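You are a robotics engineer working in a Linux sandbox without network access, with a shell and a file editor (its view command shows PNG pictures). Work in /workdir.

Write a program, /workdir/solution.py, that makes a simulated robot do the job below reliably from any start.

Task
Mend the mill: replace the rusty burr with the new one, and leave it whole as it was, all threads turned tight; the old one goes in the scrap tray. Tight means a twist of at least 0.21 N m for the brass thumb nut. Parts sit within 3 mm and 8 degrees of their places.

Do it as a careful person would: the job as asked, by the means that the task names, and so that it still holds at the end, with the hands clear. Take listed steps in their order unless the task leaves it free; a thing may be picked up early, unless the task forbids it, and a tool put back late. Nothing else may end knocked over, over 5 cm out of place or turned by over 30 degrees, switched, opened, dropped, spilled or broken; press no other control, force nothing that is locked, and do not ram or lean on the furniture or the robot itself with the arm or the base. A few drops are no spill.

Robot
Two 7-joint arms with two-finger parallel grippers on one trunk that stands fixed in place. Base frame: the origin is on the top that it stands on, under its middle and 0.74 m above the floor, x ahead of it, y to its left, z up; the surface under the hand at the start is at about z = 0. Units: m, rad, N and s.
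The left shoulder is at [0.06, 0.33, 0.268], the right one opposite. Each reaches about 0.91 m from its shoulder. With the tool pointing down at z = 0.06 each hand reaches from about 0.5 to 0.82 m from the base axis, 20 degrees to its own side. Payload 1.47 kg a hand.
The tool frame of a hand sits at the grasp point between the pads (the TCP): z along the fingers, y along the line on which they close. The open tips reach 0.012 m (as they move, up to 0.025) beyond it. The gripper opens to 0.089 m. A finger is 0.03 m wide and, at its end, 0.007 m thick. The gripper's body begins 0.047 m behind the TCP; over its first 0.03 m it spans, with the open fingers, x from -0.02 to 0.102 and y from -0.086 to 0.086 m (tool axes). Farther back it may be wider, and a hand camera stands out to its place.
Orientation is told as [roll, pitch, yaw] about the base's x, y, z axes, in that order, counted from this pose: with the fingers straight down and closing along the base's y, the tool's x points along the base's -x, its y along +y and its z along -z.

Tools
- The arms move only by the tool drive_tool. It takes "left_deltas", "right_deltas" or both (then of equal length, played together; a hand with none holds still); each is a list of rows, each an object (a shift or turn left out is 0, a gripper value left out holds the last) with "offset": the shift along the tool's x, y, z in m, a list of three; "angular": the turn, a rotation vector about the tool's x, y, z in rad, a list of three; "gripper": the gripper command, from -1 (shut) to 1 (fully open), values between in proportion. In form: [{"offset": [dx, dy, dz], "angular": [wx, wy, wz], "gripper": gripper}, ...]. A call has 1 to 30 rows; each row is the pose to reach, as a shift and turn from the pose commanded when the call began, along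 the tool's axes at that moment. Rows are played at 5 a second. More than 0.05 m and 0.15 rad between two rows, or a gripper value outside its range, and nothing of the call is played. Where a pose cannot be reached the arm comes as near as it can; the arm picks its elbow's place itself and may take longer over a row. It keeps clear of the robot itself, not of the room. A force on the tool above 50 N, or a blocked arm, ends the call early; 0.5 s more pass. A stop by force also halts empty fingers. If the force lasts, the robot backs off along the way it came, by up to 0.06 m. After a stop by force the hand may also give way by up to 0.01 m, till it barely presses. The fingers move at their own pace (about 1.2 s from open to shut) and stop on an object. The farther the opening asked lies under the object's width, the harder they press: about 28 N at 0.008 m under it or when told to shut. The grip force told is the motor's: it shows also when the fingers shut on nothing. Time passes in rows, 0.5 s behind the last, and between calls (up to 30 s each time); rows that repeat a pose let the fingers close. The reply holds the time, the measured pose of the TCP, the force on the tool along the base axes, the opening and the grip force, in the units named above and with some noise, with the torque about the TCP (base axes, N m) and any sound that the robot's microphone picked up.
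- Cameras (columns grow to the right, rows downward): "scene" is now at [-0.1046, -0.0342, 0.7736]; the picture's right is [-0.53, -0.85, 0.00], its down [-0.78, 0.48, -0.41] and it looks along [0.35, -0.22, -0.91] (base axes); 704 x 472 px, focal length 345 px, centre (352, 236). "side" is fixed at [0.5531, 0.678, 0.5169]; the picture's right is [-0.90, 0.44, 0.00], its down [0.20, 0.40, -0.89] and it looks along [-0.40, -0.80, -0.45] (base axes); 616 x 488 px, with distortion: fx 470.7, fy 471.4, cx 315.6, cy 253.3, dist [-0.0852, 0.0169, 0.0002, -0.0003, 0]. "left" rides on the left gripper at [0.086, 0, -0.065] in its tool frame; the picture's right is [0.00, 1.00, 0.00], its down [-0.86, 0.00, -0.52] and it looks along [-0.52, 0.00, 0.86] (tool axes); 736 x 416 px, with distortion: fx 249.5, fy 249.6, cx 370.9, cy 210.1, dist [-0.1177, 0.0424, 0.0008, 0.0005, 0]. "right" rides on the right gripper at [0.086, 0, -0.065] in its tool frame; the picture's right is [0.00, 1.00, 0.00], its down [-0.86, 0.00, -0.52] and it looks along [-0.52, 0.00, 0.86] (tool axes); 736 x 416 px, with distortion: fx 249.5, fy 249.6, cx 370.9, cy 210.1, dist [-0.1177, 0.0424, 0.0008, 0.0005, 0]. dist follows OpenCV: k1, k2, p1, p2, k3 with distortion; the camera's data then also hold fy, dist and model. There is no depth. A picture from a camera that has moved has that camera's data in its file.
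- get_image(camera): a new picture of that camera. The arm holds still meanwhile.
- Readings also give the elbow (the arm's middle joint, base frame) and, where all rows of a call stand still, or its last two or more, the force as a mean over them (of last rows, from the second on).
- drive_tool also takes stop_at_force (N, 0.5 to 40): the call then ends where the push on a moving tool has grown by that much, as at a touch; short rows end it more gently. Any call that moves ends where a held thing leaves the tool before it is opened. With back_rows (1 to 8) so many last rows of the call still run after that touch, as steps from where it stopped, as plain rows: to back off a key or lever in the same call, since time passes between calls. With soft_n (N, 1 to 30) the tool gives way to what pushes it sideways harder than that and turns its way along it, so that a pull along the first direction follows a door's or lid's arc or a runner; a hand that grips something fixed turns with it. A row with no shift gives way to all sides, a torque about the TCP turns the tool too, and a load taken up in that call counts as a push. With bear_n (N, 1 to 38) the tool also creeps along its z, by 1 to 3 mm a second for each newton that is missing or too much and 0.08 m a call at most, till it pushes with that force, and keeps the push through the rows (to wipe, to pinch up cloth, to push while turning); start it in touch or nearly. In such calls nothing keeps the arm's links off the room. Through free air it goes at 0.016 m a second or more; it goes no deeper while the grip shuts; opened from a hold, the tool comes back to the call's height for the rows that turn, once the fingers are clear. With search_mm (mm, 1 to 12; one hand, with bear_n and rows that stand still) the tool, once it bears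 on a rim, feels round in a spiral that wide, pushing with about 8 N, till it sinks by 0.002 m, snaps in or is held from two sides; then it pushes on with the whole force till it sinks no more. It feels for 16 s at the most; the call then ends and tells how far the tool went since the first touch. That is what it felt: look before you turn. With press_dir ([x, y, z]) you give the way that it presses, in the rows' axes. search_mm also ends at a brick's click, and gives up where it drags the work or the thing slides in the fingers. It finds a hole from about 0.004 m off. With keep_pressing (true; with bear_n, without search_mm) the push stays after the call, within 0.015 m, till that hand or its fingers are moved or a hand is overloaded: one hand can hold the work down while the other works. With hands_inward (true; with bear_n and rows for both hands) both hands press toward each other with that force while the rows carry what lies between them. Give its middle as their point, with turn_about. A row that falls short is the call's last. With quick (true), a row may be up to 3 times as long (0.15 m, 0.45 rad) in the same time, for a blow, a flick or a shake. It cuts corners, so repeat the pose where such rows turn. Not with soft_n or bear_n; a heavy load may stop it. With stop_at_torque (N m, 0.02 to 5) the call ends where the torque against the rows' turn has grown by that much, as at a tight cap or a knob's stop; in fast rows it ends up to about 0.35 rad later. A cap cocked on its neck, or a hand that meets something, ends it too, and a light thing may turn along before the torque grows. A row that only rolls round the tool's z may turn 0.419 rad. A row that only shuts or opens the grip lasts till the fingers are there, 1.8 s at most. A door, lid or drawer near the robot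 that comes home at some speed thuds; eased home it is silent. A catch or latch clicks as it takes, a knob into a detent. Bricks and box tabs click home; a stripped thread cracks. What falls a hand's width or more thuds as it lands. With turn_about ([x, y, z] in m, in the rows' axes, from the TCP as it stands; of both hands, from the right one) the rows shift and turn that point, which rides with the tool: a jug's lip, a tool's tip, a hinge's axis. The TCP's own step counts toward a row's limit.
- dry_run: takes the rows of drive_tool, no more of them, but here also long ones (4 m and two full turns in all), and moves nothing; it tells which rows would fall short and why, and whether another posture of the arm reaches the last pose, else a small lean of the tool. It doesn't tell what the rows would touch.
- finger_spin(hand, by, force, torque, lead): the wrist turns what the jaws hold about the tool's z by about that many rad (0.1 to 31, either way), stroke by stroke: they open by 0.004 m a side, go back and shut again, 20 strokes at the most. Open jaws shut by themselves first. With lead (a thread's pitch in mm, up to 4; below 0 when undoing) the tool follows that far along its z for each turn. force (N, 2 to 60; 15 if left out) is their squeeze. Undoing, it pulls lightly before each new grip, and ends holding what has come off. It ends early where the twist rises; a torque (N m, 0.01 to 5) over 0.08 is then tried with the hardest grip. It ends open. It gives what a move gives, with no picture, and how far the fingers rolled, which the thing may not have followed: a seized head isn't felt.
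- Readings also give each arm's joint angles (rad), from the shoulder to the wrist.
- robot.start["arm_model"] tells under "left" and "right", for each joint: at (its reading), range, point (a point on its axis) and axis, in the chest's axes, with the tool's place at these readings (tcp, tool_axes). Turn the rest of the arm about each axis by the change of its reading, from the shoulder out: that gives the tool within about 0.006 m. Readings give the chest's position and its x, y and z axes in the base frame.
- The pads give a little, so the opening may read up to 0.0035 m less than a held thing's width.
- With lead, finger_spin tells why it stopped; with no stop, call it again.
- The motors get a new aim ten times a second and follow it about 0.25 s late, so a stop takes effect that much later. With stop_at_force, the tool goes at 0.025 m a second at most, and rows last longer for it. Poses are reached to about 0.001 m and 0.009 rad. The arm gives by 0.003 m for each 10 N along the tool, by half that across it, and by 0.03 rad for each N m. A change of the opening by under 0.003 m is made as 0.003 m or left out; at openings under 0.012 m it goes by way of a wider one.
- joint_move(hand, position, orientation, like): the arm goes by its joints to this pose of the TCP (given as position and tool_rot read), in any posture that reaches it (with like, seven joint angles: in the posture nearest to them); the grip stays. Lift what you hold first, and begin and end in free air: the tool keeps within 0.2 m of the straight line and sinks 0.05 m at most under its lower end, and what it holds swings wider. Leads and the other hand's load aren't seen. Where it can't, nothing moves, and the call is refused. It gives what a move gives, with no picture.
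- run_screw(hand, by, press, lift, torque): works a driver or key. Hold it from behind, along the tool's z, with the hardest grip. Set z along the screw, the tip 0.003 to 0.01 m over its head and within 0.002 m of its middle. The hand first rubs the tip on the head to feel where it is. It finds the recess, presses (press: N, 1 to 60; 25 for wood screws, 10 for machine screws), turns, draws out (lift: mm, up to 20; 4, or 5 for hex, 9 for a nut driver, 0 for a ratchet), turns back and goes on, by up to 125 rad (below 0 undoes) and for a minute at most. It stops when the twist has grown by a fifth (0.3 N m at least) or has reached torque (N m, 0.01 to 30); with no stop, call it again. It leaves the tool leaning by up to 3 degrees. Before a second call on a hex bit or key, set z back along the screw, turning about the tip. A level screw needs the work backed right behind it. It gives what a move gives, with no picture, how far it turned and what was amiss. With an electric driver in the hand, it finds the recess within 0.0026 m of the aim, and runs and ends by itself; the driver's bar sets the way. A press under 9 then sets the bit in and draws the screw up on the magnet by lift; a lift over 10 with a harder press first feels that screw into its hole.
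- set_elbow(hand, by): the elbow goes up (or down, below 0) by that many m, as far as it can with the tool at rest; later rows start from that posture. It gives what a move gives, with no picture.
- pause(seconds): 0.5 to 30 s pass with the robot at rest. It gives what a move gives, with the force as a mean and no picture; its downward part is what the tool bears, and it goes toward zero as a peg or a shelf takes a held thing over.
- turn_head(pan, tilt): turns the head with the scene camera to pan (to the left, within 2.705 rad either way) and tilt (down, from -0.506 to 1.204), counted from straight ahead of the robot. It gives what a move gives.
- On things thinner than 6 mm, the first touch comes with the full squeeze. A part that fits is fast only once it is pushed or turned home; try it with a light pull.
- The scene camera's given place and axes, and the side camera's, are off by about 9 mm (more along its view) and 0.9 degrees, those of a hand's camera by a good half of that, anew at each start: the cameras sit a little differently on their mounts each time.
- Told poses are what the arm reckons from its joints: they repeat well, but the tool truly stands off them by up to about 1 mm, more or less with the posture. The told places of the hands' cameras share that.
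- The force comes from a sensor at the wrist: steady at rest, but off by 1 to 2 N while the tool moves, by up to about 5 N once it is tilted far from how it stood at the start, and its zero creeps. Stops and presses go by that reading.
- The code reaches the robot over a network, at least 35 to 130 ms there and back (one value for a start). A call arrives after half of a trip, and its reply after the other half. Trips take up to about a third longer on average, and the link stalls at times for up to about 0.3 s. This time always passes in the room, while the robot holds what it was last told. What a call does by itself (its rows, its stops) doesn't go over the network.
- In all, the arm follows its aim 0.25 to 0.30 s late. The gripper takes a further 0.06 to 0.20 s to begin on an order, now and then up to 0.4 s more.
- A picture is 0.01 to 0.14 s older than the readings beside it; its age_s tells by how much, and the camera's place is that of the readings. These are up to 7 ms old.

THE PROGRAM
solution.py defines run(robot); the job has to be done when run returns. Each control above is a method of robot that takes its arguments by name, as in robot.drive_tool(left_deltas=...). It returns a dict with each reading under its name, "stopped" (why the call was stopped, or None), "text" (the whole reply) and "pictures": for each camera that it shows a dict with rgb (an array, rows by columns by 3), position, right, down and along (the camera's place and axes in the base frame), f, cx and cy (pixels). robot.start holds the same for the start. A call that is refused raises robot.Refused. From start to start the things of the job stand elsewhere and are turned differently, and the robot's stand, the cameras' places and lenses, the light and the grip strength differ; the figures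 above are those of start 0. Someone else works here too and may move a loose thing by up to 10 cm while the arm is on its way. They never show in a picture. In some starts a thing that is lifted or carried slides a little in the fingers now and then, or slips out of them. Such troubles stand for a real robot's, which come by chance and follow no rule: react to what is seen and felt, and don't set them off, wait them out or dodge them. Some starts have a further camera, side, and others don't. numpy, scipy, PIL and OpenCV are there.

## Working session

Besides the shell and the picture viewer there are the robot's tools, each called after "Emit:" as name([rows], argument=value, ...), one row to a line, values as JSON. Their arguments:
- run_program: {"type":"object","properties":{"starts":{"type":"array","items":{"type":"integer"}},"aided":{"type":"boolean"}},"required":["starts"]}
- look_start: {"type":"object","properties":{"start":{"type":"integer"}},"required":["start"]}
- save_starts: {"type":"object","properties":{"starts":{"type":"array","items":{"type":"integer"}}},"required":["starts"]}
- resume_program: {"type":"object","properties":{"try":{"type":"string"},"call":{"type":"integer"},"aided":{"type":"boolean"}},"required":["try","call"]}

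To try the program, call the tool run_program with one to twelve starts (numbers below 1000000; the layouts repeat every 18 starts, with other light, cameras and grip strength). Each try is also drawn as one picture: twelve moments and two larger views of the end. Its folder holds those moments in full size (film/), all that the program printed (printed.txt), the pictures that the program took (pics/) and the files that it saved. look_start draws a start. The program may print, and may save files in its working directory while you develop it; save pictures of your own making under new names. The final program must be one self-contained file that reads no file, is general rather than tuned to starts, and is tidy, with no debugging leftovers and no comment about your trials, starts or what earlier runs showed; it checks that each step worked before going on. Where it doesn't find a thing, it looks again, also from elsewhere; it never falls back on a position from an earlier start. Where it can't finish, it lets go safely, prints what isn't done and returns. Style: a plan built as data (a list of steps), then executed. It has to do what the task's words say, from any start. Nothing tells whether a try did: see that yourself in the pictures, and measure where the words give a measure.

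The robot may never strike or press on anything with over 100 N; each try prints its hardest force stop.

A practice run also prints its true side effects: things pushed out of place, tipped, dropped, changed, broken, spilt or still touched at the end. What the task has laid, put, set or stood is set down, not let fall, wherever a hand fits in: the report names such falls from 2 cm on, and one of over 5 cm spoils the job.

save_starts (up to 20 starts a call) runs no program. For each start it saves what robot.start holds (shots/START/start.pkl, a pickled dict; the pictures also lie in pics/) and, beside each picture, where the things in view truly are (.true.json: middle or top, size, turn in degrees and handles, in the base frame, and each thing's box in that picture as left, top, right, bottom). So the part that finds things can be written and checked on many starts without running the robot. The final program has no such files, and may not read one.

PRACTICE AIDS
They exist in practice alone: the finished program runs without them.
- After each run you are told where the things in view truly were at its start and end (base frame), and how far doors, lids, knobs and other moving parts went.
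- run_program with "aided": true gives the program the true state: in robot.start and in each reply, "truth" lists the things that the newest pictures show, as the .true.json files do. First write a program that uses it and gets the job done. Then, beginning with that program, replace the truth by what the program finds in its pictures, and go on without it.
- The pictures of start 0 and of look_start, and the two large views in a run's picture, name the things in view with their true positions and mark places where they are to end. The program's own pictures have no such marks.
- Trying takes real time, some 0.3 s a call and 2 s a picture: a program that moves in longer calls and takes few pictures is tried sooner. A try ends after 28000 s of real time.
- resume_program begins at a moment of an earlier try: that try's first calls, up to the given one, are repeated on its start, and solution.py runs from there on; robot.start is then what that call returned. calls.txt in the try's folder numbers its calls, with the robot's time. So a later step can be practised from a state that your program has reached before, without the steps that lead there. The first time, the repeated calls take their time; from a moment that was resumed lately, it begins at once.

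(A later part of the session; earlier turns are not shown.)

Emit:
run_program(starts=[395,396,397,398,399,400,401,402,403,404,405,407])

```text
start 395: the program ran to its end; ended at 470 s after 234 calls; force stops 0; side effects: none; picture: runs/058_start395/film.png
truly, at the start (base frame, m): coffee mill middle [0.22, 0.079, 0.083], turned -45.0 degrees; new burr middle [0.413, 0.054, 0.029], turned -11.0 degrees; mill crank middle [0.248, 0.052, 0.161], turned -45.0 degrees; brass thumb nut middle [0.22, 0.079, 0.162], turned -45.0 degrees; rusty burr middle [0.22, 0.079, 0.123], turned -45.0 degrees; scrap top [0.34, -0.14, 0.004], turned -90.0 degrees; scrap tray middle [0.34, -0.14, 0.013], turned -90.0 degrees
truly, at the end (base frame, m): coffee mill middle [0.22, 0.08, 0.083], turned -45.0 degrees; new burr middle [0.22, 0.08, 0.123], turned 15.0 degrees; mill crank middle [0.248, 0.054, 0.161], turned -43.0 degrees; brass thumb nut middle [0.22, 0.08, 0.162], turned -102.0 degrees; rusty burr middle [0.342, -0.139, 0.033], turned -78.0 degrees; scrap top [0.34, -0.14, 0.004], turned -90.0 degrees; leaflet middle [0.507, 0.467, 0.133], turned -107.0 degrees; scrap tray middle [0.34, -0.14, 0.013], turned -90.0 degrees
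The thumb nut bears 0.31 N m.
The mill is mended.

start 396: the program ran to its end; ended at 525 s after 262 calls; force stops 0; side effects: none; picture: runs/058_start396/film.png
truly, at the start (base frame, m): coffee mill middle [0.198, -0.071, 0.083], turned -47.0 degrees; new burr middle [0.274, -0.233, 0.029], turned -103.0 degrees; mill crank middle [0.225, -0.099, 0.161], turned -47.0 degrees; brass thumb nut middle [0.198, -0.071, 0.162], turned -47.0 degrees; rusty burr middle [0.198, -0.071, 0.123], turned -47.0 degrees; scrap top [0.24, -0.49, 0.004], turned -90.0 degrees; scrap tray middle [0.24, -0.49, 0.013], turned -90.0 degrees; leaflet middle [0.533, 0.096, 0.133], turned -97.0 degrees
truly, at the end (base frame, m): coffee mill middle [0.198, -0.071, 0.083], turned -47.0 degrees; new burr middle [0.197, -0.07, 0.123], turned -46.0 degrees; mill crank middle [0.223, -0.099, 0.161], turned -48.0 degrees; brass thumb nut middle [0.198, -0.071, 0.162], turned -135.0 degrees; rusty burr middle [0.241, -0.489, 0.033], turned -154.0 degrees; scrap top [0.24, -0.49, 0.004], turned -90.0 degrees
The thumb nut bears 0.35 N m.
The mill is mended.

start 397: the program ran to its end; ended at 463 s after 239 calls; force stops 0; side effects: none; picture: runs/058_start397/film.png
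truly, at the start (base frame, m): coffee mill middle [0.293, 0.072, 0.083], turned -88.0 degrees; new burr middle [0.421, -0.06, 0.029], turned 48.0 degrees; mill crank middle [0.294, 0.033, 0.161], turned -88.0 degrees; brass thumb nut middle [0.293, 0.072, 0.162], turned -88.0 degrees; rusty burr middle [0.293, 0.072, 0.123], turned -88.0 degrees; scrap top [0.34, -0.24, 0.004], turned -90.0 degrees; leaflet middle [0.525, 0.313, 0.133], turned -92.0 degrees; scrap tray middle [0.34, -0.24, 0.013], turned -90.0 degrees
truly, at the end (base frame, m): coffee mill middle [0.293, 0.072, 0.083], turned -88.0 degrees; new burr middle [0.293, 0.072, 0.123], turned 92.0 degrees; mill crank middle [0.293, 0.034, 0.161], turned -90.0 degrees; brass thumb nut middle [0.293, 0.072, 0.162], turned -143.0 degrees; rusty burr middle [0.341, -0.239, 0.033], turned -118.0 degrees; scrap top [0.34, -0.24, 0.004], turned -90.0 degrees
The thumb nut bears 0.36 N m.
The mill is mended.

start 398: the program ran to its end; ended at 481 s after 236 calls; force stops 0; side effects: none; picture: runs/058_start398/film.png
truly, at the start (base frame, m): coffee mill middle [0.383, -0.267, 0.083], turned -77.0 degrees; new burr middle [0.249, -0.294, 0.029], turned 53.0 degrees; mill crank middle [0.392, -0.305, 0.161], turned -77.0 degrees; brass thumb nut middle [0.383, -0.267, 0.162], turned -77.0 degrees; rusty burr middle [0.383, -0.267, 0.123], turned -77.0 degrees; scrap top [0.34, -0.49, 0.004], turned -90.0 degrees; scrap tray middle [0.34, -0.49, 0.013], turned -90.0 degrees; leaflet middle [0.587, 0.058, 0.133], turned -103.0 degrees
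truly, at the end (base frame, m): coffee mill middle [0.383, -0.267, 0.083], turned -77.0 degrees; new burr middle [0.382, -0.267, 0.123], turned -17.0 degrees; mill crank middle [0.392, -0.304, 0.161], turned -75.0 degrees; brass thumb nut middle [0.383, -0.267, 0.162], turned -81.0 degrees; rusty burr middle [0.341, -0.491, 0.033], turned -104.0 degrees; scrap top [0.34, -0.49, 0.004], turned -90.0 degrees; scrap tray middle [0.34, -0.49, 0.013], turned -90.0 degrees
The thumb nut bears 0.48 N m.
The mill is mended.

start 399: the program ran to its end; ended at 506 s after 259 calls; force stops 0; side effects: none; picture: runs/058_start399/film.png
truly, at the start (base frame, m): coffee mill middle [0.188, 0.016, 0.083], turned -92.0 degrees; new burr middle [0.308, -0.008, 0.029], turned 117.0 degrees; mill crank middle [0.187, -0.023, 0.161], turned -92.0 degrees; brass thumb nut middle [0.188, 0.016, 0.162], turned -92.0 degrees; rusty burr middle [0.188, 0.016, 0.123], turned -92.0 degrees; scrap top [0.336, -0.176, 0.004], turned -146.0 degrees; scrap tray middle [0.336, -0.176, 0.013], turned -146.0 degrees; leaflet middle [0.546, 0.463, 0.133], turned -88.0 degrees
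truly, at the end (base frame, m): coffee mill middle [0.188, 0.016, 0.083], turned -91.0 degrees; new burr middle [0.188, 0.017, 0.123], turned 149.0 degrees; mill crank middle [0.188, -0.022, 0.161], turned -90.0 degrees; brass thumb nut middle [0.188, 0.016, 0.162], turned -146.0 degrees; rusty burr middle [0.338, -0.177, 0.033], turned -128.0 degrees; scrap top [0.336, -0.176, 0.004], turned -146.0 degrees; leaflet middle [0.546, 0.463, 0.133], turned -88.0 degrees; scrap tray middle [0.336, -0.176, 0.013], turned -146.0 degrees
setback: the thumb nut is not where it was
The thumb nut bears 0.36 N m.
The mill is mended.

start 400: the program ran to its end; ended at 499 s after 250 calls; force stops 0; side effects: none; picture: runs/058_start400/film.png
truly, at the start (base frame, m): coffee mill middle [0.135, -0.149, 0.083], turned -41.0 degrees; new burr middle [0.364, -0.373, 0.029], turned 16.0 degrees; mill crank middle [0.165, -0.175, 0.161], turned -41.0 degrees; brass thumb nut middle [0.135, -0.149, 0.162], turned -41.0 degrees; rusty burr middle [0.135, -0.149, 0.123], turned -41.0 degrees; scrap top [0.309, -0.474, 0.004], turned 175.0 degrees; leaflet middle [0.531, 0.166, 0.133], turned -99.0 degrees; scrap tray middle [0.309, -0.474, 0.013], turned 175.0 degrees
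truly, at the end (base frame, m): coffee mill middle [0.135, -0.149, 0.083], turned -40.0 degrees; new burr middle [0.134, -0.149, 0.123], turned 80.0 degrees; mill crank middle [0.163, -0.175, 0.161], turned -42.0 degrees; brass thumb nut middle [0.135, -0.149, 0.162], turned -97.0 degrees; rusty burr middle [0.31, -0.475, 0.033], turned -144.0 degrees; scrap top [0.309, -0.474, 0.004], turned 175.0 degrees
The thumb nut bears 0.33 N m.
The mill is mended.

start 401: the program ran to its end; ended at 461 s after 245 calls; force stops 0; side effects: none; picture: runs/058_start401/film.png
truly, at the start (base frame, m): coffee mill middle [0.313, -0.21, 0.083], turned -142.0 degrees; new burr middle [0.257, -0.413, 0.029], turned 84.0 degrees; mill crank middle [0.283, -0.234, 0.161], turned -142.0 degrees; brass thumb nut middle [0.313, -0.21, 0.162], turned -142.0 degrees; rusty burr middle [0.313, -0.21, 0.123], turned -142.0 degrees; scrap top [0.29, -0.54, 0.004], turned -90.0 degrees; scrap tray middle [0.29, -0.54, 0.013], turned -90.0 degrees; leaflet middle [0.583, -0.025, 0.133], turned -83.0 degrees
truly, at the end (base frame, m): coffee mill middle [0.313, -0.21, 0.083], turned -142.0 degrees; new burr middle [0.314, -0.21, 0.123], turned 158.0 degrees; mill crank middle [0.283, -0.233, 0.161], turned -144.0 degrees; brass thumb nut middle [0.313, -0.21, 0.162], turned -167.0 degrees; rusty burr middle [0.29, -0.541, 0.033], turned 160.0 degrees; scrap top [0.29, -0.54, 0.004], turned -90.0 degrees; leaflet middle [0.583, -0.025, 0.133], turned -83.0 degrees
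The thumb nut bears 0.36 N m.
The mill is mended.

start 402: the program ran to its end; ended at 490 s after 243 calls; force stops 0; side effects: none; picture: runs/058_start402/film.png
truly, at the start (base frame, m): coffee mill middle [0.32, -0.196, 0.083], turned -103.0 degrees; new burr middle [0.4, -0.402, 0.029], turned -144.0 degrees; mill crank middle [0.311, -0.234, 0.161], turned -103.0 degrees; brass thumb nut middle [0.32, -0.196, 0.162], turned -103.0 degrees; rusty burr middle [0.32, -0.196, 0.123], turned -103.0 degrees; scrap top [0.263, -0.446, 0.004], turned 125.0 degrees; leaflet middle [0.598, 0.012, 0.133], turned -85.0 degrees; scrap tray middle [0.263, -0.446, 0.013], turned 125.0 degrees
truly, at the end (base frame, m): coffee mill middle [0.319, -0.196, 0.083], turned -102.0 degrees; new burr middle [0.319, -0.196, 0.123], turned -102.0 degrees; mill crank middle [0.309, -0.233, 0.161], turned -104.0 degrees; brass thumb nut middle [0.319, -0.196, 0.162], turned -151.0 degrees; rusty burr middle [0.263, -0.448, 0.033], turned -166.0 degrees; scrap top [0.263, -0.446, 0.004], turned 125.0 degrees; leaflet middle [0.598, 0.012, 0.133], turned -85.0 degrees
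The thumb nut bears 0.36 N m.
The mill is mended.

start 403: the program ran to its end; ended at 577 s after 309 calls; force stops 0; side effects: none; picture: runs/058_start403/film.png
truly, at the start (base frame, m): coffee mill middle [0.309, -0.104, 0.083], turned -75.0 degrees; new burr middle [0.368, -0.341, 0.029], turned 75.0 degrees; mill crank middle [0.318, -0.141, 0.161], turned -75.0 degrees; brass thumb nut middle [0.309, -0.104, 0.162], turned -75.0 degrees; rusty burr middle [0.309, -0.104, 0.123], turned -75.0 degrees; scrap top [0.34, -0.49, 0.004], turned -90.0 degrees; scrap tray middle [0.34, -0.49, 0.013], turned -90.0 degrees; leaflet middle [0.588, 0.157, 0.133], turned -104.0 degrees
truly, at the end (base frame, m): coffee mill middle [0.307, -0.105, 0.083], turned -77.0 degrees; new burr middle [0.307, -0.105, 0.123], turned 104.0 degrees; mill crank middle [0.315, -0.143, 0.161], turned -78.0 degrees; brass thumb nut middle [0.307, -0.105, 0.162], turned -154.0 degrees; rusty burr middle [0.342, -0.49, 0.033], turned -142.0 degrees; scrap top [0.34, -0.49, 0.004], turned -90.0 degrees
setback: the part slipped in the fingers
setback: the part slipped in the fingers
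setback: the part slipped in the fingers
setback: the thumb nut is not where it was
The thumb nut bears 0.33 N m.
The mill is mended.

start 404: the program ran to its end; ended at 475 s after 235 calls; force stops 0; side effects: none; picture: runs/058_start404/film.png
truly, at the start (base frame, m): coffee mill middle [0.118, -0.13, 0.083], turned -100.0 degrees; new burr middle [0.25, -0.256, 0.029], turned 115.0 degrees; mill crank middle [0.111, -0.168, 0.161], turned -100.0 degrees; brass thumb nut middle [0.118, -0.13, 0.162], turned -100.0 degrees; rusty burr middle [0.118, -0.13, 0.123], turned -100.0 degrees; scrap top [0.24, -0.39, 0.004], turned -90.0 degrees; scrap tray middle [0.24, -0.39, 0.013], turned -90.0 degrees; leaflet middle [0.519, 0.301, 0.133], turned -86.0 degrees
truly, at the end (base frame, m): coffee mill middle [0.118, -0.13, 0.083], turned -100.0 degrees; new burr middle [0.118, -0.13, 0.123], turned -159.0 degrees; mill crank middle [0.111, -0.167, 0.161], turned -101.0 degrees; brass thumb nut middle [0.118, -0.13, 0.162], turned -100.0 degrees; rusty burr middle [0.241, -0.389, 0.033], turned -175.0 degrees; scrap top [0.24, -0.39, 0.004], turned -90.0 degrees
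The thumb nut bears 0.35 N m.
The mill is mended.

start 405: the program ran to its end; ended at 499 s after 257 calls; force stops 0; side effects: none; picture: runs/058_start405/film.png
truly, at the start (base frame, m): coffee mill middle [0.219, -0.236, 0.083], turned -60.0 degrees; new burr middle [0.184, -0.436, 0.029], turned 61.0 degrees; mill crank middle [0.238, -0.27, 0.161], turned -60.0 degrees; brass thumb nut middle [0.219, -0.236, 0.162], turned -60.0 degrees; rusty burr middle [0.219, -0.236, 0.123], turned -60.0 degrees; scrap top [0.33, -0.442, 0.004], turned 84.0 degrees; leaflet middle [0.487, 0.098, 0.133], turned -78.0 degrees; scrap tray middle [0.33, -0.442, 0.013], turned 84.0 degrees
truly, at the end (base frame, m): coffee mill middle [0.218, -0.236, 0.083], turned -60.0 degrees; new burr middle [0.218, -0.235, 0.123], turned 119.0 degrees; mill crank middle [0.236, -0.27, 0.161], turned -63.0 degrees; brass thumb nut middle [0.218, -0.236, 0.162], turned -53.0 degrees; rusty burr middle [0.333, -0.442, 0.033], turned -125.0 degrees; scrap top [0.33, -0.442, 0.004], turned 84.0 degrees; leaflet middle [0.487, 0.098, 0.133], turned -78.0 degrees
setback: the part slipped in the fingers
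The thumb nut bears 0.34 N m.
The mill is mended.

start 407: the program ran to its end; ended at 500 s after 254 calls; force stops 0; side effects: none; picture: runs/058_start407/film.png
truly, at the start (base frame, m): coffee mill middle [0.217, 0.079, 0.083], turned -68.0 degrees; new burr middle [0.141, -0.188, 0.029], turned -163.0 degrees; mill crank middle [0.232, 0.043, 0.161], turned -68.0 degrees; brass thumb nut middle [0.217, 0.079, 0.162], turned -68.0 degrees; rusty burr middle [0.217, 0.079, 0.123], turned -68.0 degrees; scrap top [0.352, -0.096, 0.004], turned 99.0 degrees; scrap tray middle [0.352, -0.096, 0.013], turned 99.0 degrees; leaflet middle [0.565, 0.382, 0.133], turned -104.0 degrees
truly, at the end (base frame, m): coffee mill middle [0.217, 0.079, 0.083], turned -68.0 degrees; new burr middle [0.217, 0.08, 0.123], turned -128.0 degrees; mill crank middle [0.23, 0.044, 0.161], turned -70.0 degrees; brass thumb nut middle [0.217, 0.079, 0.162], turned -132.0 degrees; rusty burr middle [0.352, -0.097, 0.033], turned -96.0 degrees; scrap top [0.352, -0.096, 0.004], turned 99.0 degrees; scrap tray middle [0.352, -0.096, 0.013], turned 99.0 degrees
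setback: the new burr is not where it was
The thumb nut bears 0.32 N m.
The mill is mended.
```

View /workdir/runs/058_start403/film.png

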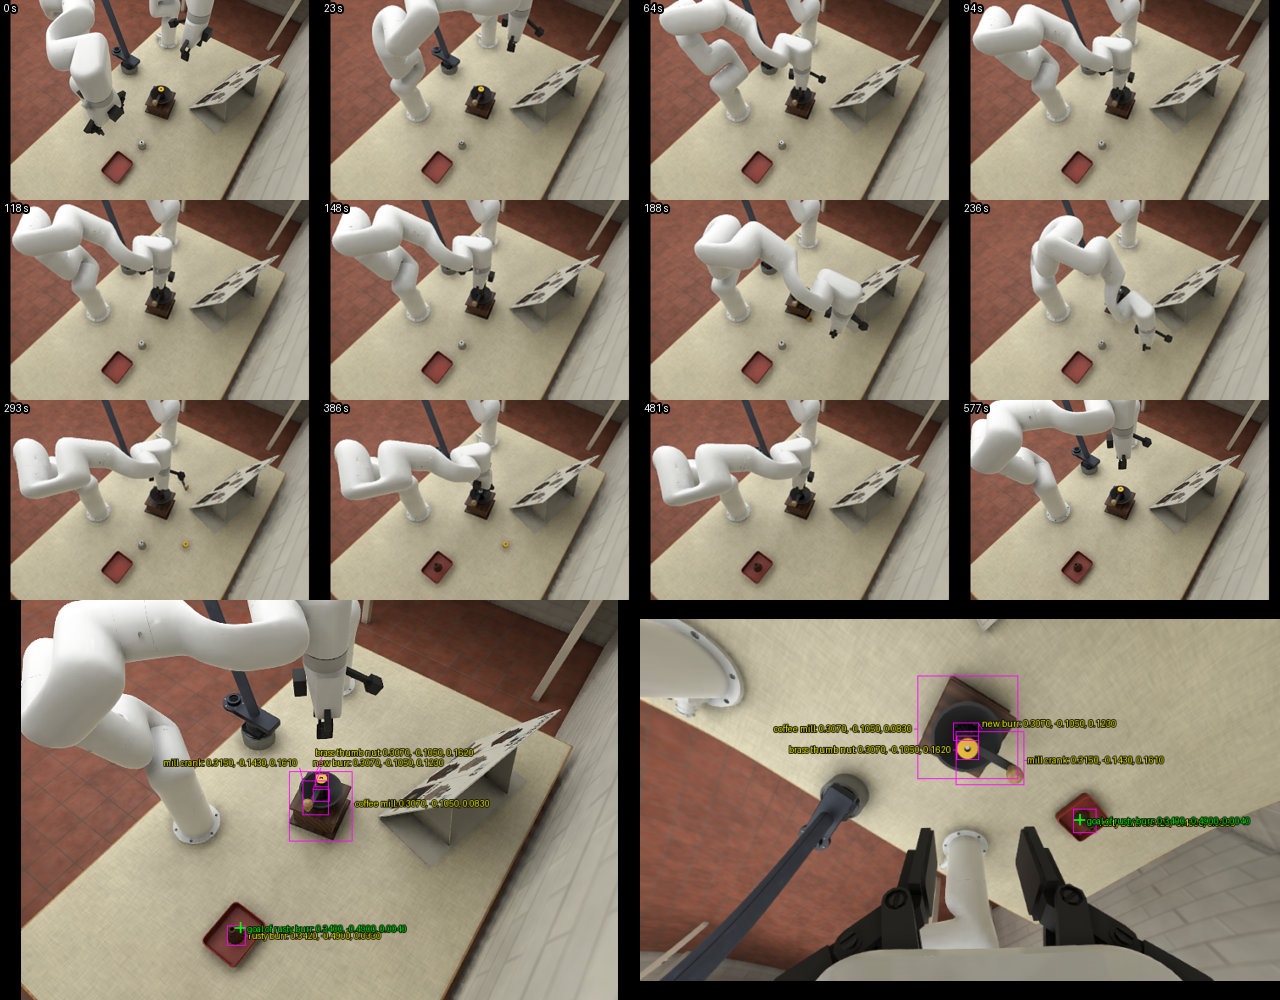

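```bash
cd /workdir && cmp solution.py runs/058_start403/solution.py && echo "same as tested"; grep -n "open(\|pickle\|truth\|import os\|sleep" solution.py; grep -l slipped runs/058_*/printed.txt; grep -c "" /dev/null; grep -l "Not done" runs/0{35,42,48,52,55,57,58}_*/printed.txt; for b in 035 042 048 052 055 057 058; do echo $b $(ls -d runs/${b}_* | wc -l) $(grep -l "The mill is mended" runs/${b}_*/printed.txt | wc -l); done
```

```text
same as tested
runs/058_start403/printed.txt
runs/058_start405/printed.txt
0
runs/052_start360/printed.txt
035 12 12
042 12 12
048 12 12
052 12 11
055 12 12
057 12 12
058 12 12
```

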